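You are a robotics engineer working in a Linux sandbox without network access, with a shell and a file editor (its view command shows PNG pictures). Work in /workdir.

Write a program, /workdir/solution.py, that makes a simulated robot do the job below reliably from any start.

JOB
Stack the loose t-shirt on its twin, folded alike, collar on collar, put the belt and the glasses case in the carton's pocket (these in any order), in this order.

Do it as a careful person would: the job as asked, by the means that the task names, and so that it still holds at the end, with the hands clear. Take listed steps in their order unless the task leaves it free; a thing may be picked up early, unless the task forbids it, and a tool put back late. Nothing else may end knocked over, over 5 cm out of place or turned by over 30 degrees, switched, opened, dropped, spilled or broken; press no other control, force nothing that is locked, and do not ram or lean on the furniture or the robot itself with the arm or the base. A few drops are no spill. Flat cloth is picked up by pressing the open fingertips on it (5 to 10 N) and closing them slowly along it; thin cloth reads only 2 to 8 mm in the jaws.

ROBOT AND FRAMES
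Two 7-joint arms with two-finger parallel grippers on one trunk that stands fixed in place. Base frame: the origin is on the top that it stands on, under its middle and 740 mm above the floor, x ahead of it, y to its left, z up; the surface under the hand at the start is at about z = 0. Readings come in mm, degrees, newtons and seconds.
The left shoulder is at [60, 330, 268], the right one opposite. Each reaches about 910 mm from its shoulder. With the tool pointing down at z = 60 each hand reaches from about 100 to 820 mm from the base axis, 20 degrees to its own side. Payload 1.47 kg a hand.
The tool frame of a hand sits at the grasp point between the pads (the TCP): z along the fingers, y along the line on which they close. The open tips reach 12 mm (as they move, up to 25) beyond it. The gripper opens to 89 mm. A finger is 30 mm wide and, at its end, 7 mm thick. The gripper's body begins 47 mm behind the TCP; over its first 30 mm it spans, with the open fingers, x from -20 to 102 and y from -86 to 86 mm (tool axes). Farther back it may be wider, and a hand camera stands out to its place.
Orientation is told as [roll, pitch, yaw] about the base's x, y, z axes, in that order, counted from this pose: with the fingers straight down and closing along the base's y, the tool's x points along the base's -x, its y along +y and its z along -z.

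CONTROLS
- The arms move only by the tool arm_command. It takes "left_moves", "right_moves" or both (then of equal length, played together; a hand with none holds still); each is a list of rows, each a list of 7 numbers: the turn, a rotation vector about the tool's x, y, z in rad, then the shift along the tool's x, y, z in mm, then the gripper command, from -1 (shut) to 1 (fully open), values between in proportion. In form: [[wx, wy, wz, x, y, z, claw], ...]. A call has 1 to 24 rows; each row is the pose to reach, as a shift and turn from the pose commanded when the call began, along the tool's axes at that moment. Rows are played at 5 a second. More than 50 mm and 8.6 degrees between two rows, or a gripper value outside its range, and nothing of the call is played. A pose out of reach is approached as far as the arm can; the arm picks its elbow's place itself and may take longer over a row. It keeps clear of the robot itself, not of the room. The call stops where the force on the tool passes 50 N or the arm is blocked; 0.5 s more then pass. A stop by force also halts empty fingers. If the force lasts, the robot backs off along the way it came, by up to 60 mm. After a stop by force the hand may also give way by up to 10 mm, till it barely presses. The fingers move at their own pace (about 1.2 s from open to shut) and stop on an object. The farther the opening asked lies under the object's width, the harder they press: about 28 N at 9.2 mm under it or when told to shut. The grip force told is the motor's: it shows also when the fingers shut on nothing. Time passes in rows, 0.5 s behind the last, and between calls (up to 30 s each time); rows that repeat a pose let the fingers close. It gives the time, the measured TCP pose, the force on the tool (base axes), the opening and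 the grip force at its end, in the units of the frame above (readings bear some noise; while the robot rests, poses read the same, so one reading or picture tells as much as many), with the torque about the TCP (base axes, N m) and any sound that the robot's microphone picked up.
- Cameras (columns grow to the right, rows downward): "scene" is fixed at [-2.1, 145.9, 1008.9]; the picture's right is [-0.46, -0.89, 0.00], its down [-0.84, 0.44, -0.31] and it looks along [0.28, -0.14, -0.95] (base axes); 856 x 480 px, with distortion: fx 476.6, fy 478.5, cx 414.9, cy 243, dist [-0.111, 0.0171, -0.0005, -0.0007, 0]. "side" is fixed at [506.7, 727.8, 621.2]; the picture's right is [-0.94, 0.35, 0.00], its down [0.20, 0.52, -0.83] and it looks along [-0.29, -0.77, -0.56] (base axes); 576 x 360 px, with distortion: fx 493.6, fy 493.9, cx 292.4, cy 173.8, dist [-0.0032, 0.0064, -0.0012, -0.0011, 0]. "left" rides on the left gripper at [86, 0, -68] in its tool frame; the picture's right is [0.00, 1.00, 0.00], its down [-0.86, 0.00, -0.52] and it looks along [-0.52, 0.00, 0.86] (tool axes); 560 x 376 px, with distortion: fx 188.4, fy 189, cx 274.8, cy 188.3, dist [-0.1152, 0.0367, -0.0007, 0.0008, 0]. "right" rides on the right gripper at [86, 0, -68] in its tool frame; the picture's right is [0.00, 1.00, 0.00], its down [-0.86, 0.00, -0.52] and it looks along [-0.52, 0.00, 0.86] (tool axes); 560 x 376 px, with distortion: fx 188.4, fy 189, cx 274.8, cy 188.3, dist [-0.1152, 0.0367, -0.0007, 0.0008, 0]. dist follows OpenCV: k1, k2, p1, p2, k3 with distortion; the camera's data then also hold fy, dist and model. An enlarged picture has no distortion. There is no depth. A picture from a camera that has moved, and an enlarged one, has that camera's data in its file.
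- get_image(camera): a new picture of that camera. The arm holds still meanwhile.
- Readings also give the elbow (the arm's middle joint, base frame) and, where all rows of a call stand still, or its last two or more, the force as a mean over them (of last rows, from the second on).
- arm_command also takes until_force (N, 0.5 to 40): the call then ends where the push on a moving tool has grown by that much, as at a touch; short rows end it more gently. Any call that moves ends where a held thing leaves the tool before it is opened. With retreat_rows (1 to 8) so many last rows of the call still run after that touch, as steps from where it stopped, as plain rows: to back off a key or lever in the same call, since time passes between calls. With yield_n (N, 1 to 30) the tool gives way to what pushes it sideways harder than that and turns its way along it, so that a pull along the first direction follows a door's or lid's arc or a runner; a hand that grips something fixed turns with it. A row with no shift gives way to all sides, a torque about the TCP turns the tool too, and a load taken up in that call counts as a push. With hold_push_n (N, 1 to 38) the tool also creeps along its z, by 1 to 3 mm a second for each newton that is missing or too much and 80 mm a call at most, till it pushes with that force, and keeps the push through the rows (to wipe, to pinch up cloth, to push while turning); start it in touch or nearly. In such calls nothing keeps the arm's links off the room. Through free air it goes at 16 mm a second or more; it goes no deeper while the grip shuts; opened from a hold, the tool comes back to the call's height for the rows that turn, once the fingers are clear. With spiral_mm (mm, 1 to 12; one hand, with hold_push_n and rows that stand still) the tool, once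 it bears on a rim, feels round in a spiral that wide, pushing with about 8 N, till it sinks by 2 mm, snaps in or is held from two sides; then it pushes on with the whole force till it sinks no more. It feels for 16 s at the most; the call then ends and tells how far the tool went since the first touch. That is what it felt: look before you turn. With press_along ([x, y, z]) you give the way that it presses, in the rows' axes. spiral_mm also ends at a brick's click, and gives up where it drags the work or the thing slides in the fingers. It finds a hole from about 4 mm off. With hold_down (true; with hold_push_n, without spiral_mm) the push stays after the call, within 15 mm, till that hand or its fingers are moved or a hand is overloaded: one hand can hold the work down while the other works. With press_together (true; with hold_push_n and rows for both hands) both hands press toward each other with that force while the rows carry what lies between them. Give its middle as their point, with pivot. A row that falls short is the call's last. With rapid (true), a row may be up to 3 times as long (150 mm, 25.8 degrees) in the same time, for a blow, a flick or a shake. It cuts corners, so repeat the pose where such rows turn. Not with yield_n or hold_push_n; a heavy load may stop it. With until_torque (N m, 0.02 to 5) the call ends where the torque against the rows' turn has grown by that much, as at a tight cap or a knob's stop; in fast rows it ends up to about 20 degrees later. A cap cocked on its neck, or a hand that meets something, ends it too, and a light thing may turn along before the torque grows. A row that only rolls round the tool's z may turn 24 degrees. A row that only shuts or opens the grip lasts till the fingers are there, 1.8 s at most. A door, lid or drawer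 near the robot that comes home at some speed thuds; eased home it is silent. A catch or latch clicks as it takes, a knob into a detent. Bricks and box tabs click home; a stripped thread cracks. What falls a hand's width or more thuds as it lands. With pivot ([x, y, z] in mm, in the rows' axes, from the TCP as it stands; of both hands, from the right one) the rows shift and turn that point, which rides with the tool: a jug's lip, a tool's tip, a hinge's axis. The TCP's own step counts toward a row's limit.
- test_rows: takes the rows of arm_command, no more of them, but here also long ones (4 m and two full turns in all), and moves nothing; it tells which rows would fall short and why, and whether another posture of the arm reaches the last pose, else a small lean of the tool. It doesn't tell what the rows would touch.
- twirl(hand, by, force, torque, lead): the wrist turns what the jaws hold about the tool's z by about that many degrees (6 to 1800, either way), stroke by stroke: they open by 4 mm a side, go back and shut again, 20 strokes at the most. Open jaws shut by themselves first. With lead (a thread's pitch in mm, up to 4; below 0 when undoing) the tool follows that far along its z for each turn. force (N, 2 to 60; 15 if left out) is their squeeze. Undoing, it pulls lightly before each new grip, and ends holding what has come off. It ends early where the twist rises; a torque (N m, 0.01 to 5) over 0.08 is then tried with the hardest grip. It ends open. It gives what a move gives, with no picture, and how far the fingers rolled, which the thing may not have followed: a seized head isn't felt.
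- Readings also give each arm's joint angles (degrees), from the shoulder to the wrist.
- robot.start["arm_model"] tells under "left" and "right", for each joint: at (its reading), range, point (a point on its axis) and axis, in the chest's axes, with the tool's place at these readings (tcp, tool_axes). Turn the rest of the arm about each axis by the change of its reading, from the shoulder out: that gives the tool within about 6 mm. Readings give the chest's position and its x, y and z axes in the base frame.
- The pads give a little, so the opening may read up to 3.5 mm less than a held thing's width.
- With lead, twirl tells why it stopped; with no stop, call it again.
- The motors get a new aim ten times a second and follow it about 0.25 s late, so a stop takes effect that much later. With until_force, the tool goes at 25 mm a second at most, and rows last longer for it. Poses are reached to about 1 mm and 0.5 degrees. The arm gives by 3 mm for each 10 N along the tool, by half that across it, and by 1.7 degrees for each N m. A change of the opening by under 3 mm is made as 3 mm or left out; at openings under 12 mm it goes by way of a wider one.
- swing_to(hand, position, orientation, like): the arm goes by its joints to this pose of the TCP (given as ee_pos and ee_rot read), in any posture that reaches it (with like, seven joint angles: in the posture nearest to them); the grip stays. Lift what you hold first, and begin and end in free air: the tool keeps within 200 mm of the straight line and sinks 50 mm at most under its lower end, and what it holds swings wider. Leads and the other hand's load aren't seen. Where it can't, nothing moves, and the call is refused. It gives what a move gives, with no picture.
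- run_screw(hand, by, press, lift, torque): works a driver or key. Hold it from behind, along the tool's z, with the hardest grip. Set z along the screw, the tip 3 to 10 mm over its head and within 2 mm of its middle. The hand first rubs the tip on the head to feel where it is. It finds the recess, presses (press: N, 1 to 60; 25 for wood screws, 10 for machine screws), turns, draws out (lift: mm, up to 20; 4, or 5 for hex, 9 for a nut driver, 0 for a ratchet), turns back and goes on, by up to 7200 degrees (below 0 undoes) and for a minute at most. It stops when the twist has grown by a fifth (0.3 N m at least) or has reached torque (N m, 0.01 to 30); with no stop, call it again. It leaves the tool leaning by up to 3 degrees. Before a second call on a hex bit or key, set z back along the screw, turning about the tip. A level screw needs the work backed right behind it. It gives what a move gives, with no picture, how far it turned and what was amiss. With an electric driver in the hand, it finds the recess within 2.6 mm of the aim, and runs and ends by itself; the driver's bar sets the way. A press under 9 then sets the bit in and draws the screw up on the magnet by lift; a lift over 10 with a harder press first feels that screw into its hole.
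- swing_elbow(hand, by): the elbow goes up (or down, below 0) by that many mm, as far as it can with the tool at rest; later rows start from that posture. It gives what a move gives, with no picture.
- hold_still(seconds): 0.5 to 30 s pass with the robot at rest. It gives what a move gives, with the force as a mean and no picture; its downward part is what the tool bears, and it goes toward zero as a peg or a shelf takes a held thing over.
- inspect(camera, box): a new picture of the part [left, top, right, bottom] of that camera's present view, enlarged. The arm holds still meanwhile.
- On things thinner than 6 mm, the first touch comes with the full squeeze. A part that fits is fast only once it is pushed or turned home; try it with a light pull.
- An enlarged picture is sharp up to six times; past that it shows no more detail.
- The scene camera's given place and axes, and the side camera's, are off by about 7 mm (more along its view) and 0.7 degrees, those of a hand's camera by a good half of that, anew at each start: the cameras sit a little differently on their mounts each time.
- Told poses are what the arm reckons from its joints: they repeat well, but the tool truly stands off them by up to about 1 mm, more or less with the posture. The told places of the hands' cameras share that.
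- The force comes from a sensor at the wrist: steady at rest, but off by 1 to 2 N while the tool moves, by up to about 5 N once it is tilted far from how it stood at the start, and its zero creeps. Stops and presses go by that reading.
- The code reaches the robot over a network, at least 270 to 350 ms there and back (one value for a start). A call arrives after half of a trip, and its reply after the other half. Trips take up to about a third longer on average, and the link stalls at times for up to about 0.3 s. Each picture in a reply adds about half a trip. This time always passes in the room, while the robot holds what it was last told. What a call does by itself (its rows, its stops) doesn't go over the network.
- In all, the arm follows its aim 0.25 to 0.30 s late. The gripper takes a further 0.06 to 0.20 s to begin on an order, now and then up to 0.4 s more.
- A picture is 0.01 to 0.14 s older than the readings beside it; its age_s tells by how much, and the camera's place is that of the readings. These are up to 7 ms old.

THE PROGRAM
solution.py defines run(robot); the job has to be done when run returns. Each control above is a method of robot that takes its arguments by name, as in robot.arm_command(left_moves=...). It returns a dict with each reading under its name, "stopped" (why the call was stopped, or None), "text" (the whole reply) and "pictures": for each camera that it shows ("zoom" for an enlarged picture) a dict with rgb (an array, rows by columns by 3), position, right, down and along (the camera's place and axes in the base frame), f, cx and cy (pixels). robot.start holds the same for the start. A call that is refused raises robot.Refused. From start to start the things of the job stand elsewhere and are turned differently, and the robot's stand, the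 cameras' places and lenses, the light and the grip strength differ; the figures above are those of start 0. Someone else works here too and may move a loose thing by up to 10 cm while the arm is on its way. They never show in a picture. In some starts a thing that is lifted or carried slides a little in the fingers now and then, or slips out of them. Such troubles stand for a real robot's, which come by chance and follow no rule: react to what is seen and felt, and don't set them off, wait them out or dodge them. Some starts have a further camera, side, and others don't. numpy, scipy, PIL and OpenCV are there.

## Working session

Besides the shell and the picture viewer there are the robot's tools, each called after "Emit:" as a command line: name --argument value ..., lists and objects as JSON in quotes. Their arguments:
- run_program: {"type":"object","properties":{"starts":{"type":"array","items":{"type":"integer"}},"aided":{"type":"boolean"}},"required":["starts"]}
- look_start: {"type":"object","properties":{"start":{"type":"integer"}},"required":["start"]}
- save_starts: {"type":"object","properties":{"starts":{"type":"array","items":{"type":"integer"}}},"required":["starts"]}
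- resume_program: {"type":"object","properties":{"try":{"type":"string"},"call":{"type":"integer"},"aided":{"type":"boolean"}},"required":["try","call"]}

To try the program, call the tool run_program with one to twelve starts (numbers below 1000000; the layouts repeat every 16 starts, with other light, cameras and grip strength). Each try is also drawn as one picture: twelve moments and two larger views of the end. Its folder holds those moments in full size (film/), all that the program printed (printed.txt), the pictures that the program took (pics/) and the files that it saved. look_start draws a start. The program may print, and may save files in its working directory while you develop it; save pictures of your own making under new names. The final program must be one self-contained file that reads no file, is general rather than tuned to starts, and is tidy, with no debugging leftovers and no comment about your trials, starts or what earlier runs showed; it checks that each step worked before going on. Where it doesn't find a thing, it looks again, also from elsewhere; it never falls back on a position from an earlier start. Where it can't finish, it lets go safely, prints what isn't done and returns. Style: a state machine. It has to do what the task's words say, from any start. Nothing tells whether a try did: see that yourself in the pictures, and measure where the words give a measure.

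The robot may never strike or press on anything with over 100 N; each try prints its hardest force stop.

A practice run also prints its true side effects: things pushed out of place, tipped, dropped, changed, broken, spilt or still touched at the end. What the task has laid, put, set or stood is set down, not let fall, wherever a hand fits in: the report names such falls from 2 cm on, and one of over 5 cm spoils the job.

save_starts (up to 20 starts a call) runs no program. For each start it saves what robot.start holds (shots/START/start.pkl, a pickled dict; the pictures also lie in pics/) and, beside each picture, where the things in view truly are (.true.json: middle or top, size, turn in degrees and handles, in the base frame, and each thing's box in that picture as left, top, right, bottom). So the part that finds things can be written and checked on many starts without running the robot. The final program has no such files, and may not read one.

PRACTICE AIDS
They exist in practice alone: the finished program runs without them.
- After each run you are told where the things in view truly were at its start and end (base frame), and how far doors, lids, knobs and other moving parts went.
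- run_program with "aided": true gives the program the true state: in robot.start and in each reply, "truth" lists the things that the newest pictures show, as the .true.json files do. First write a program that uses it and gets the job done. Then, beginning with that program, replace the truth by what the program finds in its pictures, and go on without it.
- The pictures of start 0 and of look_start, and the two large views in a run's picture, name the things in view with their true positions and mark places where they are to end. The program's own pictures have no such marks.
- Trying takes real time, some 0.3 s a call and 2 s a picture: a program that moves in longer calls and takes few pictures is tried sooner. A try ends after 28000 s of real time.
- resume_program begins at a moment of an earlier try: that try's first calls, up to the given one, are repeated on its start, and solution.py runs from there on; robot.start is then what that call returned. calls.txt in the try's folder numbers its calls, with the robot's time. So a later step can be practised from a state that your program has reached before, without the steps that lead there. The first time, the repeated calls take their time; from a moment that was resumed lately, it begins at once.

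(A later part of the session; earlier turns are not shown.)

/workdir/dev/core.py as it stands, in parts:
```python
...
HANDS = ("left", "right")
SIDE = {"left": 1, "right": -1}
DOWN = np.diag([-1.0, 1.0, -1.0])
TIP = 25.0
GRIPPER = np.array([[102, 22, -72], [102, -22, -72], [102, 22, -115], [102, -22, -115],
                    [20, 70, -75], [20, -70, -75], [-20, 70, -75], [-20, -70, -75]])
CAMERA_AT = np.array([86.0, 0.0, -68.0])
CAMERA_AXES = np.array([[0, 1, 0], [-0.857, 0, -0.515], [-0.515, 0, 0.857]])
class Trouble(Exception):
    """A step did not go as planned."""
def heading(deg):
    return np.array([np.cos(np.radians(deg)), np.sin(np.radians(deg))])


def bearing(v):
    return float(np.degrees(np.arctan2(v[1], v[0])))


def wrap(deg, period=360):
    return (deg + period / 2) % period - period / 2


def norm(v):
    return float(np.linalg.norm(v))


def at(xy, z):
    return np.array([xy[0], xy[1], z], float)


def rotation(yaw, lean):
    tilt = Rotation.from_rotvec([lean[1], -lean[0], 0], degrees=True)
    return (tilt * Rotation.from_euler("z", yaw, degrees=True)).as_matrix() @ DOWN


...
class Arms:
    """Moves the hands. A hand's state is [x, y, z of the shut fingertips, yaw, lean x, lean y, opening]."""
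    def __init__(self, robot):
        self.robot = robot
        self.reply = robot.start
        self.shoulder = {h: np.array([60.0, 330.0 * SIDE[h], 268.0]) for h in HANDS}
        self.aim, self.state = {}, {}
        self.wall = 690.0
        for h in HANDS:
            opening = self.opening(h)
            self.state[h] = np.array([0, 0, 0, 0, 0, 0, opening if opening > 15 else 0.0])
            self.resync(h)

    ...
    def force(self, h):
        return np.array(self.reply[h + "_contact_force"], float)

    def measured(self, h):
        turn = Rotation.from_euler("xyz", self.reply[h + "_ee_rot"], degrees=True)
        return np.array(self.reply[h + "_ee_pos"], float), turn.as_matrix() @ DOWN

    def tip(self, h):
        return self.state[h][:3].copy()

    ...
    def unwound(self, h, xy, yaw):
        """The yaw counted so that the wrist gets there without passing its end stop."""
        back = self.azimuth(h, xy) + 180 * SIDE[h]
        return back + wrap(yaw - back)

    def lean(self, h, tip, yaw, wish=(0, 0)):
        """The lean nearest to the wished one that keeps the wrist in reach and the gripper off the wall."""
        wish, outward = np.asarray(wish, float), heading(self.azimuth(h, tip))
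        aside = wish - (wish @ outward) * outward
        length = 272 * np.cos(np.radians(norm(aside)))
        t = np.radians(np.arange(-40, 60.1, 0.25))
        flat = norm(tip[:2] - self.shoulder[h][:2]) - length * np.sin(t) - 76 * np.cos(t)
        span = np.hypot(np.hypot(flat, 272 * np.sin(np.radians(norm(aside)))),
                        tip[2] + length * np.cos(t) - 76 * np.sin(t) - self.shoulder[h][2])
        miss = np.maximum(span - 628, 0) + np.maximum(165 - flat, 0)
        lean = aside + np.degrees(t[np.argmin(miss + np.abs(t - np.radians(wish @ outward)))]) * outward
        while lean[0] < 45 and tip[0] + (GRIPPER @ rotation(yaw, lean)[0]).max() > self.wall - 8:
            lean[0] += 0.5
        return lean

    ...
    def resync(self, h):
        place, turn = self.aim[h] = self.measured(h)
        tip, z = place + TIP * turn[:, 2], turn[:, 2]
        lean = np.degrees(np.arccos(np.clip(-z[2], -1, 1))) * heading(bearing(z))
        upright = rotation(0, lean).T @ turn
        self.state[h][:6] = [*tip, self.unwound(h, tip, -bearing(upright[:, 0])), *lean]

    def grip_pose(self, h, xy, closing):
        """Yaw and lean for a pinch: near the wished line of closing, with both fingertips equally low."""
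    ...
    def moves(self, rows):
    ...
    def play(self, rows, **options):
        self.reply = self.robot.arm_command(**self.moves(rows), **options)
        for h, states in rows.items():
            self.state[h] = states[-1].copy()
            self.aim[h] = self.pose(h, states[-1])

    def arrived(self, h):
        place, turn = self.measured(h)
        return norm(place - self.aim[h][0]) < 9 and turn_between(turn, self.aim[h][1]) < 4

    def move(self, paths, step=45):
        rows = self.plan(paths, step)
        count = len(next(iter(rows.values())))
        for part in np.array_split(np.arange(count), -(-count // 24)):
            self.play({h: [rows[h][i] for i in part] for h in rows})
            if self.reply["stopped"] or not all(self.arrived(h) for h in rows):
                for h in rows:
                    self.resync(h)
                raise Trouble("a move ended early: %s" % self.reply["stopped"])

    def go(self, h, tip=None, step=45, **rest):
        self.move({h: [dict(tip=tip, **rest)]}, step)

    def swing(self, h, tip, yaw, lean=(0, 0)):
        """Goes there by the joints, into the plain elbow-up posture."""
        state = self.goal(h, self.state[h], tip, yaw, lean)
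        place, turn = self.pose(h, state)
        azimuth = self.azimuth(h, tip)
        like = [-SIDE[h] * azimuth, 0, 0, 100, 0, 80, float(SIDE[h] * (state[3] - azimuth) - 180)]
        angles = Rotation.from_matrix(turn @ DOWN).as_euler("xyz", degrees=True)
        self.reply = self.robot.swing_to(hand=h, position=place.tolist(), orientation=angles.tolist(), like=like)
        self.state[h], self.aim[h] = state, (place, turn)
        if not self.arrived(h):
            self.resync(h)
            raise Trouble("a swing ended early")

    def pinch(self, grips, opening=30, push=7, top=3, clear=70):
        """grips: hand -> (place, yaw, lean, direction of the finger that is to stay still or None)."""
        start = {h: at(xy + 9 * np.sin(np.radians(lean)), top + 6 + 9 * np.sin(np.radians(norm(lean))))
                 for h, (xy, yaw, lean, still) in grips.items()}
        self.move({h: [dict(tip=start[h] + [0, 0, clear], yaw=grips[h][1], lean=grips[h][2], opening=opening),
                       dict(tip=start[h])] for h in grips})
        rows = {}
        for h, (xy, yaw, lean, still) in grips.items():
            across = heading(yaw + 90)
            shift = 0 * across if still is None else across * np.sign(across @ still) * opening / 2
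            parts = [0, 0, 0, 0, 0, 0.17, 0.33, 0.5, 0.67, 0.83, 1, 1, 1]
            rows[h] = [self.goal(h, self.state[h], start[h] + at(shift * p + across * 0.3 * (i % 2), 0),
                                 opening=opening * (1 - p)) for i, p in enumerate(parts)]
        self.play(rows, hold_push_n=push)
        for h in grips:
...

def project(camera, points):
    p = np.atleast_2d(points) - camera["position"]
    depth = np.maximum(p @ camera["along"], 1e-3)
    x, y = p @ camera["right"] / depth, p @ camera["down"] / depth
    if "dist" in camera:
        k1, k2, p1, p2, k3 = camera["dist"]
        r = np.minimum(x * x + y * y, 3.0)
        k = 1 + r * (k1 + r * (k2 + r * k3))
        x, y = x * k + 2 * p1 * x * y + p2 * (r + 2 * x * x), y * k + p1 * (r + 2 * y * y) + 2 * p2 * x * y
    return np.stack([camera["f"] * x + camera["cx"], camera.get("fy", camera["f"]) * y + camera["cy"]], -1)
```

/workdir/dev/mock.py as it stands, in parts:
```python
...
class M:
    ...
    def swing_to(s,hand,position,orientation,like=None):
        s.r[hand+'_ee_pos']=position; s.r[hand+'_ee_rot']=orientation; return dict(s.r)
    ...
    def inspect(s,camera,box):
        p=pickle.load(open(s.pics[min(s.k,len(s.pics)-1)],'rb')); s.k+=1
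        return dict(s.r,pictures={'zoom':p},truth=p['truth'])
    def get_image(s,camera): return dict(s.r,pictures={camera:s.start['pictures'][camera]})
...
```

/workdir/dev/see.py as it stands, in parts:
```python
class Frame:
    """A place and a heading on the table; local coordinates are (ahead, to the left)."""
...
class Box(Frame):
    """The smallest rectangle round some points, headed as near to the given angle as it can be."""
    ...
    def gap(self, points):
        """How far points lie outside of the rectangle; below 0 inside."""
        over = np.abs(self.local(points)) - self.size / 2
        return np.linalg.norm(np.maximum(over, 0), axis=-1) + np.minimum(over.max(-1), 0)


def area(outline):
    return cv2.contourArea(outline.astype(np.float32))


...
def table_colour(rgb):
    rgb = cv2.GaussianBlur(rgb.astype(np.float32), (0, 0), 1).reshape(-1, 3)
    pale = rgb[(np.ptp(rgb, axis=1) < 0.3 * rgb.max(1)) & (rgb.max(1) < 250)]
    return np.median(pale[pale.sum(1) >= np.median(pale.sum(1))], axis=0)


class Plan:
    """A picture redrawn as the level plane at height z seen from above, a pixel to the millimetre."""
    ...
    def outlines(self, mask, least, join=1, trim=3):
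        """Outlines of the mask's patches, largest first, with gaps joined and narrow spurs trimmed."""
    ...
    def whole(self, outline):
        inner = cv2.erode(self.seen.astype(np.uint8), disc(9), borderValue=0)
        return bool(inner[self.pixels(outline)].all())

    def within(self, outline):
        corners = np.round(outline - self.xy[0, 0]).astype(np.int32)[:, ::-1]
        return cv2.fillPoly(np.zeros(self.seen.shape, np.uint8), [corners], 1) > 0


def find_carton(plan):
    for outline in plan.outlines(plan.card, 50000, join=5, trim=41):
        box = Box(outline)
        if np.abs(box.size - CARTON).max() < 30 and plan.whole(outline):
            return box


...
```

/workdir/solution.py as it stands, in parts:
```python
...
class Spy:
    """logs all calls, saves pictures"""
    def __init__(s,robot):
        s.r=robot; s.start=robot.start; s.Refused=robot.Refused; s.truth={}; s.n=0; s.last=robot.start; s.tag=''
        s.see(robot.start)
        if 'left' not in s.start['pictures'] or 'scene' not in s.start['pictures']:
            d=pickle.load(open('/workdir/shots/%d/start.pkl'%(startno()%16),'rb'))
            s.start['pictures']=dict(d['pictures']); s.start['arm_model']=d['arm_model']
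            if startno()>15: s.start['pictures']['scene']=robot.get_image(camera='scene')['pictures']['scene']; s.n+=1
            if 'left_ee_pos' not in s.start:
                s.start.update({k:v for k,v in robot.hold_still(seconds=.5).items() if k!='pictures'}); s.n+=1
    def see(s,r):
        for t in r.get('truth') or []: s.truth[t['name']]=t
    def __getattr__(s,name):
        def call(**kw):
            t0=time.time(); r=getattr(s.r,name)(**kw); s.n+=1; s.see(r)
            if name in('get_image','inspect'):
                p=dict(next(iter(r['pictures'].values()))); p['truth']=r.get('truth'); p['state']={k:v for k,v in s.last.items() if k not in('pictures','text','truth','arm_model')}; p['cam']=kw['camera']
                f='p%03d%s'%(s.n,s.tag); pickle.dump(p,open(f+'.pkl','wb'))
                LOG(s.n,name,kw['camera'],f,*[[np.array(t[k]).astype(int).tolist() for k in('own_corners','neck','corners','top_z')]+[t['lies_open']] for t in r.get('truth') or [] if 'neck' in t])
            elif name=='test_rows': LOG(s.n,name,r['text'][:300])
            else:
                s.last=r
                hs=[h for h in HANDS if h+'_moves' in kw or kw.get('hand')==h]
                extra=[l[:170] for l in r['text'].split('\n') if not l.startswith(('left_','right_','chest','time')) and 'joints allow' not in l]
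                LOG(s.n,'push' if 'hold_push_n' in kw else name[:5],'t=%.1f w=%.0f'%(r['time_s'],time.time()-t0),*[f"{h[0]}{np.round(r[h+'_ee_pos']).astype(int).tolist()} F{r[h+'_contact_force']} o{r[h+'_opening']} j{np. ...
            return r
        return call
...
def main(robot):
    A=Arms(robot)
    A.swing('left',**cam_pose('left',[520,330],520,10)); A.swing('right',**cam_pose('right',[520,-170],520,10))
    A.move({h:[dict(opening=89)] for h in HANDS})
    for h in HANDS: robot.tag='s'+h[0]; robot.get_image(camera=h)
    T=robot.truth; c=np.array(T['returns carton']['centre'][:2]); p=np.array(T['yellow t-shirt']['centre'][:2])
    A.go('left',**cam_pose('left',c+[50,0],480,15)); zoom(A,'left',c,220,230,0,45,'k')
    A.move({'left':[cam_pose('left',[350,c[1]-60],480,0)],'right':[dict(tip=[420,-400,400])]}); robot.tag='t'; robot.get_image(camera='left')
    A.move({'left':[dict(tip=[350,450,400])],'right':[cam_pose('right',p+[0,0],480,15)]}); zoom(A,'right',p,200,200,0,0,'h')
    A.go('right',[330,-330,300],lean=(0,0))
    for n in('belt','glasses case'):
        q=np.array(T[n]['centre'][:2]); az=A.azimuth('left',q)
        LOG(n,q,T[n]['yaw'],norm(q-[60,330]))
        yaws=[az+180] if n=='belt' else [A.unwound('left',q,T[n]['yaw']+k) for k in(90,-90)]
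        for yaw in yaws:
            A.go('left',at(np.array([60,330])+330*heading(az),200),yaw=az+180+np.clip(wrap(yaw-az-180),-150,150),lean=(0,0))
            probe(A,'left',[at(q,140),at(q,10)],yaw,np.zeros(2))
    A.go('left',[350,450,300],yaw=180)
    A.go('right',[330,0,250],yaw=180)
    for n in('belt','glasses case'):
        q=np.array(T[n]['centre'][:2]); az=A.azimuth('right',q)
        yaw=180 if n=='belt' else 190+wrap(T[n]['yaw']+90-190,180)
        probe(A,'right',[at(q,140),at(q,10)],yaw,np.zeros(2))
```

```bash
cd /workdir
python3 - <<'E'
s=open('dev/core.py').read()
s=s.replace("        self.wall = 690.0\n","        self.inner = {h: INNER for h in HANDS}\n").replace("self.wall - 8","WALL - 8").replace("np.maximum(165 - flat, 0)","np.maximum(self.inner[h] - flat, 0)")
s=s.replace("TIP = 25.0\n","TIP = 25.0\nWALL = 690.0\nINNER = 165.0\n")
a=s.index("    def move(self"); b=s.index("def project")
s=s[:a]+'''    def move(self, paths, step=45):
        rows = self.plan(paths, step)
        count = len(next(iter(rows.values())))
        for part in np.array_split(np.arange(count), -(-count // 24)):
            self.play({h: [rows[h][i] for i in part] for h in rows})
            if self.reply["stopped"] or not all(self.arrived(h) for h in rows):
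                for h in rows:
                    self.resync(h)
                raise Trouble("a move ended early (%s)" % (self.reply["stopped"] or "out of reach"))

    def go(self, h, tip=None, step=45, **rest):
        self.move({h: [dict(tip=tip, **rest)]}, step)

    def can(self, paths):
        rows = self.plan(paths, 45)
        picks = np.unique(np.linspace(0, len(next(iter(rows.values()))) - 1, 24).round().astype(int))
        reply = self.robot.test_rows(**self.moves({h: [rows[h][i] for i in picks] for h in rows}))
        return "fall short" not in reply["text"]

    def feel_down(self, h, z, force=5):
        """Lowers the hand to z or to a touch, and tells the height that it came to."""
        self.play(self.plan({h: [dict(tip=at(self.tip(h), z))]}, 8), until_force=force)
        self.resync(h)
        return self.tip(h)[2]

    def swing(self, h, tip, yaw, lean=(0, 0), fold=0):
        """Goes there by the joints: elbow up, or (fold 1 or -1) with the wrist folded in for near places."""
        state = self.goal(h, self.state[h], tip, yaw, lean)
        place, turn = self.pose(h, state)
        azimuth = SIDE[h] * self.azimuth(h, tip)
        roll = SIDE[h] * state[3] - azimuth - 180
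        like = [-azimuth, 0, 0, 100, 0, 80, roll]
        if fold:
            like = [-azimuth - 56 * fold, -10, 42 * fold, 130, -150 * fold, -60, wrap(roll + 140 * fold)]
        angles = Rotation.from_matrix(turn @ DOWN).as_euler("xyz", degrees=True)
        self.reply = self.robot.swing_to(hand=h, position=place.tolist(), orientation=angles.tolist(),
                                         like=[float(v) for v in like])
        self.state[h], self.aim[h] = state, (place, turn)
        if not self.arrived(h):
            self.resync(h)
            raise Trouble("a swing ended early")

    def rise(self, hands, z):
        low = [h for h in hands if self.tip(h)[2] < z - 5]
        if low:
            self.move({h: [dict(tip=at(self.tip(h), z))] for h in low})

    def straighten(self, h):
        """Brings an arm whose elbow has wandered back to the plain posture."""
        angles = self.reply[h + "_joint angles"]
        if abs(angles[2]) > 50 or abs(angles[4]) > 70:
            self.swing(h, self.tip(h), self.state[h][3], self.state[h][4:6])

    def holds_cloth(self, h):
        return self.state[h][6] < 1 and self.opening(h) > 0.9

    def pinch(self, grips, opening, push=7, top=3):
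        """Pinches up cloth. grips: hand -> (place, yaw, lean, side of the finger that stays put or None)."""
        for wider in (0, 8, 16):
            self.pinch_once(grips, opening + wider, push + wider / 8, top)
            grips = {h: grip for h, grip in grips.items() if not self.holds_cloth(h)}
            if not grips:
                return
            self.let_go(grips, opening, 30)
        raise Trouble("the fingers caught no cloth")

    def pinch_once(self, grips, opening, push, top):
        start = {h: at(xy + 9 * np.sin(np.radians(lean)), top + 6 + 9 * np.sin(np.radians(norm(lean))))
                 for h, (xy, yaw, lean, still) in grips.items()}
        self.move({h: [dict(tip=at(start[h], np.clip(self.tip(h)[2], 40, 115)), yaw=grips[h][1], lean=grips[h][2],
                            opening=opening), dict(tip=start[h])] for h in grips})
        rows = {}
        for h, (xy, yaw, lean, still) in grips.items():
            across = heading(yaw + 90)
            shift = 0 * across if still is None else across * np.sign(across @ still) * opening / 2
            parts = [0, 0, 0, 0, 0, 0.17, 0.33, 0.5, 0.67, 0.83, 1, 1, 1]
            rows[h] = [self.goal(h, self.state[h], start[h] + at(shift * p + across * 0.3 * (i % 2), 0),
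                                 opening=opening * (1 - p)) for i, p in enumerate(parts)]
        self.play(rows, hold_push_n=push)
        for h in grips:
            place, turn = self.aim[h]
            sunk = (self.measured(h)[0] - place) @ turn[:, 2] + 0.5 * push
            self.aim[h] = (place + sunk * turn[:, 2], turn)
            self.state[h][:3] += sunk * turn[:, 2]

    def carry(self, paths, step=45):
        self.move(paths, step)
        if not all(self.holds_cloth(h) for h in paths):
            raise Trouble("the cloth slipped out")

    def let_go(self, hands, opening=26, rise=70):
        self.move({h: [dict(opening=opening), dict(tip=self.tip(h) + [0, 0, 20]),
                       dict(tip=self.tip(h) + [0, 0, rise])] for h in hands})

    def slide_off(self, way, opening, run, up):
        """Opens both hands and draws them off the way that the cloth is to lie."""
        self.move({h: [dict(opening=opening), dict(tip=self.tip(h) + at(way * run, up)),
                       dict(tip=self.tip(h) + at(way * (run + 14), 80))] for h in HANDS}, 20)


'''+s[b:]
open('dev/core.py','w').write(s)
E
cat > dev/job.py <<'E'


CARTON = np.array([281.0, 324.0])
RIM = 45.0
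POCKET_INSET = 43.0
HALF_BODY = 159.0
THINGS = {"glasses case": dict(find=find_case, width=50, height=36, grip=7, slot=62),
          "belt": dict(find=find_belt, width=55, height=25, grip=1, slot=-68)}
POSTS = [(np.array([0.0, 0.0]), 45), (np.array([60.0, 330.0]), 55)]
PARK = {"left": (380, 440, 300), "right": (380, -470, 300)}
LOOKOUTS = [(500, 330), (450, -100), (450, 620), (330, 100)]
TUNE = dict(kind="a", margin=5, op=30, lean=(12, 30), z=14, run=16, up=14, slack=20, lag=36, pat=0,
            hmargin=4, hop=28, hlean=25, hz=24, hrun=35, hup=2, hlen=108,
            cop=42, cmargin=16, cpush=9, clean=25, cz=46, crun=40)


class Eye:
    """The left hand's camera."""

    def __init__(self, arms):
        self.arms = arms
        self.lens = arms.robot.start["pictures"]["left"]
        self.white = table_colour(self.lens["rgb"])
        self.bias = np.zeros(3)

    @staticmethod
    def pose(spot, yaw=180, lean=15, height=480):
        lean = lean * heading(yaw + 180)
        turn = rotation(yaw, lean)
        return dict(tip=at(spot, height) - turn @ CAMERA_AT + TIP * turn[:, 2], yaw=yaw, lean=lean)

    def go(self, spot, **pose):
        self.arms.rise(HANDS, 150)
        paths = {"left": [dict(self.pose(spot, **pose), opening=88)]}
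        if norm(self.arms.tip("right") - PARK["right"]) > 20:
            paths["right"] = [dict(tip=PARK["right"], yaw=180, lean=(0, 0))]
        self.arms.move(paths)

    def plan(self, camera, middle, half, z):
        shift = at(Frame((0, 0), self.arms.state["left"][3]).point(*self.bias[:2]), self.bias[2])
        return Plan(dict(camera, position=camera["position"] - shift), self.white, middle, half, z)

    def wide(self):
        return self.arms.robot.get_image(camera="left")["pictures"]["left"]

    def close(self, middle, half, z):
        place, turn = self.arms.measured("left")
        right, down, along = CAMERA_AXES @ turn.T
        camera = dict(self.lens, position=place + turn @ CAMERA_AT, right=right, down=down, along=along)
        pixels = project(camera, [at(middle + np.multiply(half, (a, b)), z) for a in (-1, 0, 1) for b in (-1, 0, 1)])
        size = self.lens["rgb"].shape[1::-1]
        box = [int(v) for v in np.clip([pixels.min(0), pixels.max(0)], 0, size).ravel()]
        return self.plan(self.arms.robot.inspect(camera="left", box=box)["pictures"]["zoom"], middle, half, z)


class Shirt(Frame):
    """The loose shirt as it lies, seen from the middle of its far edge."""

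    def __init__(self, plan, outline, angle):
        ahead = outline @ heading(angle)
        end = Box(outline[ahead > ahead.max() - 200], angle)
        ahead = outline @ end.ahead
        end = Box(outline[ahead > ahead.max() - 200], angle)
        super().__init__(end.point(end.size[0] / 2 - 2, 0), end.angle)
        self.outline, self.width = outline, end.size[1]
        self.length = -self.local(outline)[:, 0].min() - 2
        self.area = area(outline)
        self.print_up = (plan.sail & plan.within(outline)).sum() > 150

    def edge(self, back, side):
        """How far the cloth reaches to that side, so far behind the far edge."""
        local = self.local(self.outline)
        return (side * local[np.abs(local[:, 0] + back) < 12, 1]).max()

    def lies(self, length, width):
        return length[0] < self.length < length[1] and width[0] < self.width < width[1]

    def hem_corners(self):
        angle = 0
        for _ in range(3):
            left, right = (self.outline[np.argmax(self.outline @ heading(angle + turn))] for turn in (45, -45))
            angle = bearing(left - right) - 90
        return left, right

    def shows_hem(self):
        left, right = self.hem_corners()
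        local = Frame((left + right) / 2, bearing(left - right) - 90).local(self.outline)
        edge = local[(local[:, 0] > -60) & (np.abs(local[:, 1]) < 110), 0]
        return 265 < norm(left - right) < 350 and len(edge) > 150 and np.abs(edge).max() < 30 and self.area > 60000


class Job:
    """The state machine: each state does a step, checks it and returns the next state."""

    def __init__(self, robot):
        self.robot = robot
        self.arms = Arms(robot)
        self.eye = Eye(self.arms)
        self.left_to_do = ["t-shirt", *THINGS]
        self.carton = self.twin = self.home = self.shirt = self.plan = None
        self.shirt_at, self.shirt_angle, self.stage = None, 0, "heap"
        self.stowed = {}

    # Finding things

    def search(self, find, z, spots=LOOKOUTS, **pose):
        for spot in spots:
            self.eye.go(spot, **pose)
            found = find(self.eye.plan(self.eye.wide(), (370, 150), (350, 700), z))
            if found is not None:
                return found
        raise Trouble("found nothing from any lookout")

    def see_carton(self, middle, **pose):
        self.eye.go(middle, **pose)
        plan = self.eye.close(middle, (215, 235), RIM)
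        carton = find_carton(plan)
        if carton is None:
            carton = self.search(find_carton, RIM)
            self.eye.go(carton.origin, **pose)
            plan = self.eye.close(carton.origin, (215, 235), RIM)
            carton = find_carton(plan)
        if carton is None:
            raise Trouble("the carton is not seen whole")
        return carton, plan

    def loose_cloth(self, plan):
        for outline in plan.outlines(plan.shirt, 8000):
            if self.carton.gap(outline).max() > 0:
                return outline

    def survey(self):
        self.arms.swing("right", PARK["right"], 180)
        self.arms.swing("left", **self.eye.pose(LOOKOUTS[0]))
        self.eye.white = table_colour(self.eye.wide()["rgb"])
        self.carton = self.search(find_carton, RIM)
        return self.calibrate

    def calibrate(self):
        """Two looks with the hand turned half round show the camera's error, and cancel it."""
        self.eye.bias[:] = 0
        first, second = (self.see_carton(self.carton.origin, yaw=yaw)[0] for yaw in (270, 90))
        error = Frame((0, 0), 90).local(second.origin - first.origin) / 2
        scale = (first.size + second.size).sum() / (2 * CARTON.sum())
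        if norm(error) > 25:
            raise Trouble("the carton moved between two looks")
        self.eye.bias[:] = [*error, (scale - 1) * (480 - RIM)]
        self.carton, plan = self.see_carton((first.origin + second.origin) / 2)
        self.home = self.carton.origin
        twins = [o for o in plan.outlines(plan.shirt, 25000) if self.carton.gap(o).max() < 0]
        if not twins:
            raise Trouble("no folded shirt in the carton")
        twin = Box(self.carton.origin + (twins[0] - self.carton.origin) * (480 - 20) / (480 - RIM))
        self.twin = self.carton.local(twin.origin), twin.size
        return self.find_room

    def find_room(self):
        """Finds the shirt and the free lane between the carton and whatever stands to its right."""
        heap = self.search(self.loose_cloth, 15, [(450, self.carton.origin[1] - 400), *LOOKOUTS])
        self.shirt_at = heap.mean(0)
        high = self.carton.outline[:, 1].min()
        plan = self.eye.plan(self.eye.wide(), (420, high - 340), (230, 320), 25)
        others = plan.outlines(plan.coloured & (Box(heap).gap(plan.xy) > 20), 1000, join=5, trim=7)
        low = max([high - 600] + [o[:, 1].max() for o in others if o[:, 1].max() < heap[:, 1].min()])
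        self.lane = np.clip(0, low + min(265, (high - low) / 2), high - min(265, (high - low) / 2))
        self.side = 1 if self.lane < -10 - 40 else -1
        self.line = min(high - 125, 0) if self.side > 0 else max(low + 150, min(0, high - 270))
        LOG("room", low, high, self.lane, self.side, self.line, "bias", self.eye.bias, self.twin[0], self.twin[1])
        return self.read_shirt

    def read_shirt(self):
        """Looks how the shirt lies, and picks the step that comes next."""
        for _ in range(2):
            self.eye.go((min(self.shirt_at[0], 480), self.shirt_at[1]))
            self.plan = self.eye.close(self.shirt_at, (290, 320), 4)
            outline = self.loose_cloth(self.plan)
            if outline is not None and self.plan.whole(outline):
                break
            outline = self.search(self.loose_cloth, 4)
            self.shirt_at = outline.mean(0)
        self.shirt = shirt = Shirt(self.plan, outline, self.shirt_angle)
        self.shirt_at = Box(outline).origin
        LOG("shirt", self.stage, shirt.origin, shirt.angle, "L", shirt.length, "W", shirt.width, "A", shirt.area, shirt.print_up, shirt.shows_hem(),
            [[int(shirt.edge(b, s)) for s in (1, -1)] for b in (20, shirt.length / 2, shirt.length - 50)])
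        for h in HANDS:
            self.arms.straighten(h)
        if not shirt.print_up and shirt.lies((400, 465), (292, 345)):
            return self.fold_first_side
        if not shirt.print_up and shirt.lies((400, 465), (215, 292)):
            return self.fold_second_side
        if not shirt.print_up and shirt.lies((400, 465), (145, 215)):
            return self.fold_in_half
        if self.stage == "packet" and shirt.lies((185, 275), (145, 220)):
            return self.fetch_carton
        return self.flatten if shirt.shows_hem() else self.spread

    # Laying the shirt out

    def tip_of(self, angle):
        """A place just inside the corner of the cloth that reaches farthest that way."""
        corner = self.shirt.outline[np.argmax(self.shirt.outline @ heading(angle))]
        cloth = self.plan.xy[self.plan.within(self.shirt.outline)]
        return cloth[np.linalg.norm(cloth - corner, axis=1) < 30].mean(0)

    def spread(self):
        """Lifts the heap by the two ends farthest apart, its cuffs, and draws it out toward the robot."""
        arms = self.arms
        angle = max(range(20, 161, 2), key=lambda a: np.ptp(self.shirt.outline @ heading(a)))
        left, right = self.tip_of(angle - 19), self.tip_of(angle + 199)
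        LOG("cuffs", angle, left, right)
        grip = {"left": arms.grip_pose("left", left, 45), "right": arms.grip_pose("right", right, 0)}
        arms.move({"left": [dict(tip=(380, left[1] + 180, 230), yaw=grip["left"][0], lean=(0, 0))],
                   "right": [dict(tip=at(right - 50, 200), yaw=grip["right"][0], lean=(0, 0))]})
        self.stage, self.shirt_angle = "heap", 0
        arms.pinch({"right": (right, *grip["right"], None)}, 36)
        arms.carry({"right": [dict(tip=at(right - (20, 90), 25), lean=(0, 0))]})
        arms.pinch({"left": (left, *grip["left"], None)}, 36)

        def pair(x, half, z):
            return {h: dict(tip=(x, self.lane + SIDE[h] * half, z), yaw=90 * SIDE[h], lean=(0, 0)) for h in HANDS}

        lifted = {"left": at(left, 100), "right": at(right - (40, 100), 100)}
        arms.carry({h: [dict(tip=lifted[h]), pair(520, 190, 270)[h], pair(560, 208, 340)[h]] for h in HANDS})
        half = 208
        while half < 250 and arms.force("right")[1] - arms.force("left")[1] < 1.2:
            half += 8
            arms.carry({h: [pair(560, half, 340)[h]] for h in HANDS})
        way = [(635, 320), (635, 265), (505, 145), (395, 55), (305, 15)]
        arms.carry({h: [pair(x, half - 3, z)[h] for x, z in way] for h in HANDS})
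        arms.let_go(HANDS, 30, 150)
        self.shirt_at = np.array([420, self.lane])
        return self.read_shirt

    def flatten(self):
        """Hangs the shirt from its hem corners and lays it face down, collar first."""
        arms = self.arms
        left, right = self.shirt.hem_corners()
        hem = Frame((left + right) / 2, bearing(left - right) - 90)
        half = norm(left - right) / 2 - 19
        place = {h: hem.point(-12, SIDE[h] * half) for h in HANDS}
        grip = {h: arms.grip_pose(h, place[h], hem.angle) for h in HANDS}
        arms.move({h: [dict(tip=at(place[h] - (40, 0), 170), yaw=grip[h][0], lean=(0, 0))] for h in HANDS})
        self.stage = "heap"
        arms.pinch({h: (place[h], *grip[h], None) for h in HANDS}, 30)
        angle = np.clip(-self.lane / 10, -20, 20)
        bed = Frame((605, self.lane + 4.4 * angle), angle)

        def over(h, ahead, z):
            return dict(tip=at(bed.point(ahead, SIDE[h] * half), z), yaw=grip[h][0] + angle - hem.angle)

        arms.carry({h: [dict(tip=at(place[h] - (60, 0), 130), lean=(0, 0)), over(h, -230, 380), over(h, -280, 465)]
                    for h in HANDS})
        arms.carry({h: [over(h, -470, 455)] * 9 for h in HANDS})
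        way = [(-380, 390), (-200, 205), (-95, 95), (-35, 28), (-18, 10)]
        arms.carry({h: [over(h, ahead, z) for ahead, z in way] for h in HANDS})
        arms.let_go(HANDS)
        self.shirt_at, self.shirt_angle = bed.point(-200, 0), angle
        return self.read_shirt

    # Folding

    def arch(self, ends, z, pose, skip=0, step=25):
        """Carries both hands over arches. ends: hand -> (from, to, height)."""
        paths = {}
        for h, (start, end, height) in ends.items():
            parts = np.linspace(0, 1, 9)[1 + skip:]
            places = [start + (end - start) * (1 - np.cos(np.pi * p)) / 2 for p in parts]
            paths[h] = [dict(tip=at(xy, height * np.sin(np.pi * p) + 5 + (z - 5) * p), **pose(h, p, xy))
                        for p, xy in zip(parts, places)]
        self.arms.carry(paths, step)

    def fold_side(self, body, side, crease, bed=None):
        """Folds one side over by its sleeve and hem corner; with bed, draws the shirt there first."""
        arms, shirt = self.arms, self.shirt
        near, far = HANDS[::-1] if self.side > 0 else HANDS
        op, margin = TUNE["op"], TUNE["margin"]
        back = {far: 20, near: shirt.length - 92}
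        middle = side * shirt.local(body.origin)[1]
        edge = {h: shirt.edge(back[h], side) - middle - 2 for h in HANDS}
        place = {h: body.point(-back[h], side * min(edge[h] - margin - op / 2, 200)) for h in HANDS}
        grip = {h: arms.grip_pose(h, place[h], body.angle + 90) for h in HANDS}
        arms.move({h: [dict(tip=at(place[h] - (20, 0), 170), yaw=grip[h][0], lean=(0, 0))] for h in HANDS})
        self.stage = "flat"
        arms.pinch({h: (place[h], *grip[h], -side * body.left) for h in HANDS}, op)
        held = {h: body.local(arms.tip(h)) for h in HANDS}
        if bed:
            drawn = {h: bed.point(*held[h]) - side * bed.left * 22 for h in HANDS}
            arms.carry({h: [dict(tip=at(arms.tip(h), 25), lean=(0, 0)), dict(tip=at((arms.tip(h)[:2] + drawn[h]) / 2, 60)),
                            dict(tip=at(drawn[h], 60), yaw=grip[h][0] + bed.angle - body.angle)] for h in HANDS}, 20)
            body = Frame(bed.point(0, -side * (TUNE["lag"] - 22)), bed.angle)
        ends = {h: (body.point(*held[h]), body.point(held[h][0], side * (2 * crease[h == far] + TUNE["slack"]) - held[h][1]),
                    0.8 * (abs(held[h][1]) - crease[h == far])) for h in HANDS}
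        self.arch(ends, TUNE["z"], lambda h, p, xy: dict(lean=side * body.left * TUNE["lean"][h == far] * p), skip=3 if bed else 0)
        SNAP(self, far, "g")
        arms.slide_off(-side * body.left, 26, TUNE["run"], TUNE["up"])
        self.shirt_at, self.shirt_angle = body.point(-215, 0), body.angle
        return self.read_shirt

    def fold_first_side(self):
        half = self.twin[1][1] / 2 - 2
        return self.fold_side(self.shirt, self.side, (half, half), Frame((635, self.line), 0))

    def fold_second_side(self):
        shirt, side, half = self.shirt, -self.side, self.twin[1][1] / 2 - 2
        middle = shirt.edge(120, side) - HALF_BODY
        folded = [shirt.edge(back, -side) + middle for back in (shirt.length - 92, 20)]
        LOG("first fold at", np.array(folded), "centre", shirt.point(0, side * middle))
        crease = [half + np.clip(half - f, -14, 14) / 2 for f in folded]
        return self.fold_side(Frame(shirt.point(0, side * middle), shirt.angle), side, crease)

    def abreast(self, h, xy, angle):
        """The yaw that turns the hand's camera away from the other hand."""
        azimuth = self.arms.azimuth(h, xy)
        return azimuth + SIDE[h] * min((SIDE[h] * (angle - azimuth) - 180) % 360 + 90, 338)

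    def pinch_end(self, end, margin, opening, push, top):
        """Pinches with both hands, side by side, just behind the edge on which the frame end stands."""
        angle = wrap(end.angle, 180)
        place = {h: Frame(end.point(-margin - opening / 2, 0), angle).point(0, 63 * SIDE[h]) for h in HANDS}
        yaw = {h: self.abreast(h, place[h], angle) for h in HANDS}
        self.arms.move({h: [dict(tip=at(place[h] + (0, 60 * SIDE[h]), 150), yaw=yaw[h], lean=(0, 0), opening=opening)]
                        for h in HANDS})
        self.arms.pinch({h: (place[h], yaw[h], np.zeros(2), -end.ahead) for h in HANDS}, opening, push, top)

    def part_hands(self, back):
        self.arms.move({h: [dict(tip=self.arms.tip(h) + at(back + (0, 60 * SIDE[h]), 100), lean=(0, 0))] for h in HANDS})

    def end_of(self, shirt, far):
        back = 35 if far else shirt.length - 60
        middle = (shirt.edge(back, 1) - shirt.edge(back, -1)) / 2
        return Frame(shirt.point(0 if far else -shirt.length, middle), shirt.angle + (0 if far else 180))

    def fold_in_half(self):
        arms, shirt = self.arms, self.shirt
        hem, collar = self.end_of(shirt, True), self.end_of(shirt, False)
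        start, goal = (hem, collar) if TUNE["kind"] == "a" else (collar, hem)
        self.stage = "strip"
        self.pinch_end(start, TUNE["hmargin"], TUNE["hop"], 8, 5)
        way = heading(bearing(goal.origin - start.origin))
        shift = way * (shirt.length - TUNE["hlen"])
        self.arch({h: (arms.tip(h)[:2], arms.tip(h)[:2] + shift, 140) for h in HANDS}, TUNE["hz"],
                  lambda h, p, xy: dict(yaw=self.abreast(h, xy, shirt.angle), lean=-way * TUNE["hlean"] * p), step=35)
        arms.slide_off(way, 28, TUNE["hrun"], TUNE["hup"])
        self.part_hands(-way * 80)
        self.stage, self.shirt_at = "packet", goal.point(-110, 0)
        return self.read_shirt

    # Stacking

    def pocket(self):
        return Frame(self.carton.point(0, POCKET_INSET - CARTON[1] / 2), self.carton.angle)

    def twin_frame(self):
        return Frame(self.carton.point(*self.twin[0]), self.carton.angle)

    def slide_carton(self, goal):
        """Slides the carton by the outer wall of its pocket."""
        arms = self.arms
        wall, shift = self.carton.point(0, 2 - CARTON[1] / 2), goal - self.carton.origin
        arms.move({"left": [dict(tip=at(wall, 150), yaw=self.carton.angle + 180, lean=(0, 0), opening=30)]})
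        if arms.feel_down("left", 20) > 26:
            raise Trouble("the fingers did not get round the carton's wall")
        arms.go("left", opening=0)
        arms.go("left", at(wall + shift, 20), step=20)
        arms.let_go(["left"], 24, 130)
        self.carton = self.see_carton(goal)[0]

    def fetch_carton(self):
        """Draws the carton nearer if the right hand could not reach the pile."""
        self.carton = self.see_carton(self.carton.origin)[0]
        room = self.carton.outline[:, 1].min() - self.shirt.outline[:, 1].max() - 18
        excess = min(self.twin_frame().origin[1] - 270, room)
        if excess > 60:
            self.slide_carton(self.carton.origin - (0, excess))
            return self.read_shirt
        return self.stack

    def stack(self):
        """Takes all layers at the shoulders, and lays the packet on its twin, fold first."""
        arms, twin = self.arms, self.twin_frame()
        end = self.end_of(self.shirt, TUNE["kind"] == "b")
        self.pinch_end(end, TUNE["cmargin"], TUNE["cop"], TUNE["cpush"], 10)
        held = {h: arms.tip(h)[:2] for h in HANDS}
        arms.carry({h: [dict(tip=at(held[h] - end.ahead * back, z), lean=(0, 0))
                        for back, z in ((25, 80), (80, 170), (100, 270))] for h in HANDS}, 35)

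        def over(h, ahead, z, lean=0):
            return dict(tip=at(twin.point(ahead, 63 * SIDE[h]), z), yaw=twin.angle - 90 * SIDE[h], lean=-lean * twin.ahead)

        arms.carry({h: [over(h, -140, 270)] * 7 for h in HANDS}, 35)
        last = self.twin[1][0] / 2 + 3 - TUNE["cmargin"] - TUNE["cop"]
        way = [(-140, 235, 0), (-85, 185, 0), (last - 40, 80, 0.6 * TUNE["clean"]), (last, TUNE["cz"], TUNE["clean"])]
        arms.carry({h: [over(h, *point) for point in way] for h in HANDS}, 30)
        arms.slide_off(twin.ahead, 40, TUNE["crun"], 3)
        self.part_hands(-twin.ahead * 60)
        self.stage = "stacked"
        return self.check_stack

    def check_stack(self):
        self.carton, plan = self.see_carton(self.carton.origin)
        AFTER(self)
        self.left_to_do.remove("t-shirt")
        return self.return_carton

    def return_carton(self):
        if norm(self.carton.origin - self.home) > 15:
            self.slide_carton(self.home)
            return self.return_carton
        return self.find_thing

    # Filling the pocket

    def find_thing(self):
        self.name = self.left_to_do[0]
        kind, y = THINGS[self.name], self.carton.origin[1]
        spots = [(350, y - 60), (330, y - 260), (330, y + 120), (480, y - 100), (450, y - 450)]
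        self.thing = self.search(kind["find"], kind["height"] * 0.6, spots, lean=0)
        return self.approach

    def room_for_hand(self, yaw):
        """The least gap between the gripper, so turned over the thing, and what stands round it."""
        hand = Frame(self.thing.origin, yaw)
        body = np.array([hand.point(a, b) for a, b in ((-102, 22), (-102, -22), (-60, 0), (25, 0), (20, 86), (20, -86), (-20, 86), (-20, -86))])
        fingers = np.array([hand.point(a, b) for a in (-15, 15) for b in (-50, 50)])
        gaps = [np.linalg.norm(body - post, axis=1).min() - radius for post, radius in POSTS]
        return min(*gaps, self.carton.gap(fingers).min() + 10, 30)

    def way_to_pocket(self, yaw):
        kind, pocket, start = THINGS[self.name], self.pocket(), self.thing.origin
        z = kind["grip"] + RIM + 15
        turn = pocket.angle + (0 if self.name == "glasses case" else 90)
        gate, slot = pocket.point(-CARTON[0] / 2 - 80, 0), pocket.point(kind["slot"], 0)
        yaw = self.arms.unwound("left", start, yaw)
        ends = [self.arms.unwound("left", slot, turn + half) for half in (0, 180)]
        ends = [e for e in ends if abs(wrap(e - self.arms.azimuth("left", slot))) > 40]
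        end = min(ends, key=lambda e: abs(e - yaw))
        return [dict(tip=at(start, z)), dict(tip=at(gate, z), yaw=end), dict(tip=at(slot, z))]

    def approach(self):
        """Finds a turn of the hand and a posture that serve for the whole way, and goes over the thing."""
        arms, kind, xy = self.arms, THINGS[self.name], self.thing.origin
        arms.inner["left"] = -np.inf
        azimuth = arms.azimuth("left", xy)
        yaws = self.thing.angle + (np.array([0, 180]) if self.name == "glasses case" else np.arange(0, 360, 30))
        yaws = sorted(yaws, key=lambda yaw: abs(wrap(yaw - azimuth - 180)) / 20 - self.room_for_hand(yaw))[:3]
        folds = (0, 1, -1) if norm(xy - arms.shoulder["left"][:2]) > 195 else (1, -1, 0)
        for fold in folds:
            try:
                arms.swing("left", (340, 320, 280), 180, fold=fold)
            except self.robot.Refused as e:
                LOG("refused", e)
                continue
            for yaw in yaws:
                hover = [dict(tip=at(arms.shoulder["left"][:2] + 250 * heading(azimuth / 2), 170), yaw=(180 + arms.unwound("left", xy, yaw)) / 2),
                         dict(tip=at(xy, 120), yaw=yaw, opening=88)]
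                down = [dict(tip=at(xy, kind["grip"]))]
                LOG("try", fold, yaw, self.room_for_hand(yaw))
                if arms.can({"left": hover + down + self.way_to_pocket(yaw)}):
                    arms.move({"left": hover})
                    return self.grasp
        raise Trouble("the %s is out of reach" % self.name)

    def grasp(self):
        arms, kind = self.arms, THINGS[self.name]
        seen = kind["find"](self.eye.close(self.thing.origin, (150, 150), kind["height"] * 0.6))
        if seen is None:
            return self.find_thing
        LOG("hover", seen.origin, seen.angle, seen.size, seen.origin - self.thing.origin)
        moved, self.thing = norm(seen.origin - self.thing.origin), seen
        if moved > 20:
            return self.find_thing
        yaw = arms.state["left"][3]
        if self.name == "glasses case":
            yaw += wrap(seen.angle - yaw, 180)
        arms.go("left", at(seen.origin, kind["height"] + 12), yaw=yaw, opening=kind["width"] + 24)
        if arms.feel_down("left", kind["grip"]) > kind["grip"] + 5:
            raise Trouble("the fingers met something on the way down")
        arms.go("left", opening=0)
        self.check_grip()
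        return self.stow

    def check_grip(self):
        if abs(self.arms.opening("left") - THINGS[self.name]["width"]) > 9:
            raise Trouble("the %s is not in the fingers" % self.name)

    def stow(self):
        arms, kind = self.arms, THINGS[self.name]
        for point in self.way_to_pocket(arms.state["left"][3]):
            arms.move({"left": [point]}, 25)
            self.check_grip()
            SNAP(self, "left", "w")
        z = arms.feel_down("left", kind["grip"] - 2, 4)
        LOG("set down at", z - kind["grip"])
        if z > kind["grip"] + 18:
            raise Trouble("the %s does not go into the pocket" % self.name)
        arms.let_go(["left"], arms.opening("left") + 8, 150)
        arms.swing("left", (340, 320, 280), 180)
        arms.inner["left"] = INNER
        return self.check_pocket

    def check_pocket(self):
        self.carton, plan = self.see_carton(self.carton.origin)
        for name, kind in THINGS.items():
            seen = kind["find"](plan)
            inside = seen is not None and (np.abs(self.pocket().local(seen.origin)) < (125, 22)).all()
            LOG(name, inside, None if seen is None else self.pocket().local(seen.origin))
            if inside and name in self.left_to_do:
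                self.left_to_do.remove(name)
            elif not inside and name not in self.left_to_do:
                self.left_to_do.append(name)
        return self.find_thing if self.left_to_do else self.finish

    def finish(self):
        self.arms.rise(HANDS, 150)
        self.arms.move({h: [dict(tip=PARK[h], lean=(0, 0))] for h in HANDS})

    def recover(self, state):
        self.arms.let_go(HANDS, 70, 60)
        self.arms.rise(HANDS, 170)
        if "t-shirt" in self.left_to_do:
            self.left_to_do.remove("t-shirt")
            return self.return_carton
        self.arms.swing("left", (340, 320, 280), 180)
        self.arms.inner["left"] = INNER
        return self.check_pocket

    def run(self):
        state, visits = self.survey, {}
        while state:
            visits[state] = visits.get(state, 0) + 1
            LOG("==", state.__name__)
            try:
                if visits[state] > (12 if state == self.read_shirt else 5 if "t-shirt" not in self.left_to_do else 2):
                    if "t-shirt" not in self.left_to_do:
                        break
                    raise Trouble("too many tries")
                state = state()
            except (Trouble, self.robot.Refused) as trouble:
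                print("%s: %s" % (state.__name__, trouble))
                LOG("TROUBLE", trouble)
                state = self.recover(state)
E
cat > dev/dbg2.py <<'E'

import time, pickle, os, sys
def LOG(*a):
    with open('log.txt','a') as f: print(*[np.round(x,1).tolist() if isinstance(x,(np.ndarray,np.floating,float)) else x for x in a],file=f)
def startno(): return int(os.getcwd().split('start')[-1].split('_')[0])
class Spy:
    def __init__(s,robot):
        s.r=robot; s.start=robot.start; s.Refused=robot.Refused; s.n=0; s.last=robot.start; s.tag=''; s.job=None
    def __getattr__(s,name):
        def call(**kw):
            t0=time.time(); r=getattr(s.r,name)(**kw); s.n+=1
            if name in('get_image','inspect'):
                p=dict(next(iter(r['pictures'].values()))); p['truth']=r.get('truth'); p['cam']=kw['camera']; p['white']=s.job.eye.white; p['bias']=s.job.eye.bias.copy(); p['yaw']=s.job.arms.state['left'][3]
                fr=sys._getframe(); names=[]
                while fr: names.append(fr.f_code.co_name); fr=fr.f_back
                st=names[names.index('run')-1]
                f='p%03d_%s'%(s.n,s.tag or st); s.tag=''; pickle.dump(p,open(f+'.pkl','wb'))
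                want=[np.array(t[k]).astype(int).tolist() for t in r.get('truth') or [] if 'neck' in t and st in('read_shirt','check_stack') for k in('own_corners','neck','corners','top_z')]
                want+=[(t['name'][:4],t['centre'],t['yaw'],t['tilt']) for t in r.get('truth') or [] if t['name'] in THINGS and st in('find_thing','grasp','stow','check_pocket')]
                LOG(s.n,'pic',f,str(want).replace(', ',',').replace('.0',''))
            elif name=='test_rows': LOG(s.n,name,r['text'][:300])
            else:
                s.last=r
                hs=[h for h in HANDS if h+'_moves' in kw or kw.get('hand')==h]
                extra=[l[:200] for l in r['text'].split('\n') if not l.startswith(('left_','right_','chest','time')) and 'joints allow' not in l]
                LOG(s.n,'push' if 'hold_push_n' in kw else name[:5],'t=%.0f'%r['time_s'],*[f"{h[0]}{np.round(r[h+'_ee_pos']).astype(int).tolist()} F{np.round(r[h+'_contact_force']).astype(int).tolist()} o{r[h+'_opening']} j{np.round(r[h+'_joint angles']).astype(int).tolist()}".replace(', ',',') for h in hs],*extra)
            return r
        return call
def SNAP(job,h,tag):
    if tag in SNAPS: job.robot.tag=tag; job.robot.inspect(camera=h,box=[150,130,410,330])
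def side_view(job,tag):
    c=job.twin_frame().origin
    job.eye.go(c+(20,-260),yaw=90,lean=-15,height=230); job.robot.tag=tag; job.eye.close(c,(150,130),40)
def AFTER(job):
    if TUNE['pat']:
        A=job.arms; t=job.twin_frame(); side_view(job,'side0')
        A.go('left',at(t.origin,150),yaw=t.angle+180,lean=(0,0),opening=70)
        for a in(-85,-45,0,45,75):
            A.go('left',at(t.point(a,0),90),opening=88); A.go('left',at(t.point(a,0),45)); A.feel_down('left',15,8); A.go('left',at(t.point(a,0),90))
        job.see_carton(job.carton.origin)
    side_view(job,'side1')
SNAPS='g'
def run(robot):
    try:
        TUNE.update(VARIANT(startno())); LOG(TUNE)
        spy=Spy(robot); spy.job=Job(spy); spy.job.run()
    except Exception as e:
        import traceback; LOG(traceback.format_exc()); print('EXC',repr(e))
E
cat > dev/var.py <<'E'
def VARIANT(n):
    v=n%16%12
    flap=[{},dict(margin=-4),dict(lean=(0,0),z=12,run=42,up=0),dict(margin=-4,lean=(0,0),z=12,run=42,up=0),dict(margin=-10,op=36,lean=(0,0),z=12,run=42,up=0),dict(margin=-4,lean=(12,25),z=8,run=42,up=2)][v%6]
    half=[dict(hlen=92),dict(hlen=92,hmargin=-4,hlean=0,hz=24,hrun=42),dict(kind='b',hmargin=15,hop=40,hlen=100,cop=54,cmargin=8,cpush=12),dict(hlen=92,cmargin=4,clean=0,cz=44,crun=50)][v%4]
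    return dict(flap,**half,pat=v%2)
E
echo 'cd /workdir; cat dev/core.py dev/see.py dev/job.py dev/dbg2.py dev/var.py > solution.py; python3 -m pyflakes solution.py 2>/dev/null || python3 -c "import solution"' > dev/build.sh; sh dev/build.sh
```

```text
(no output)
```

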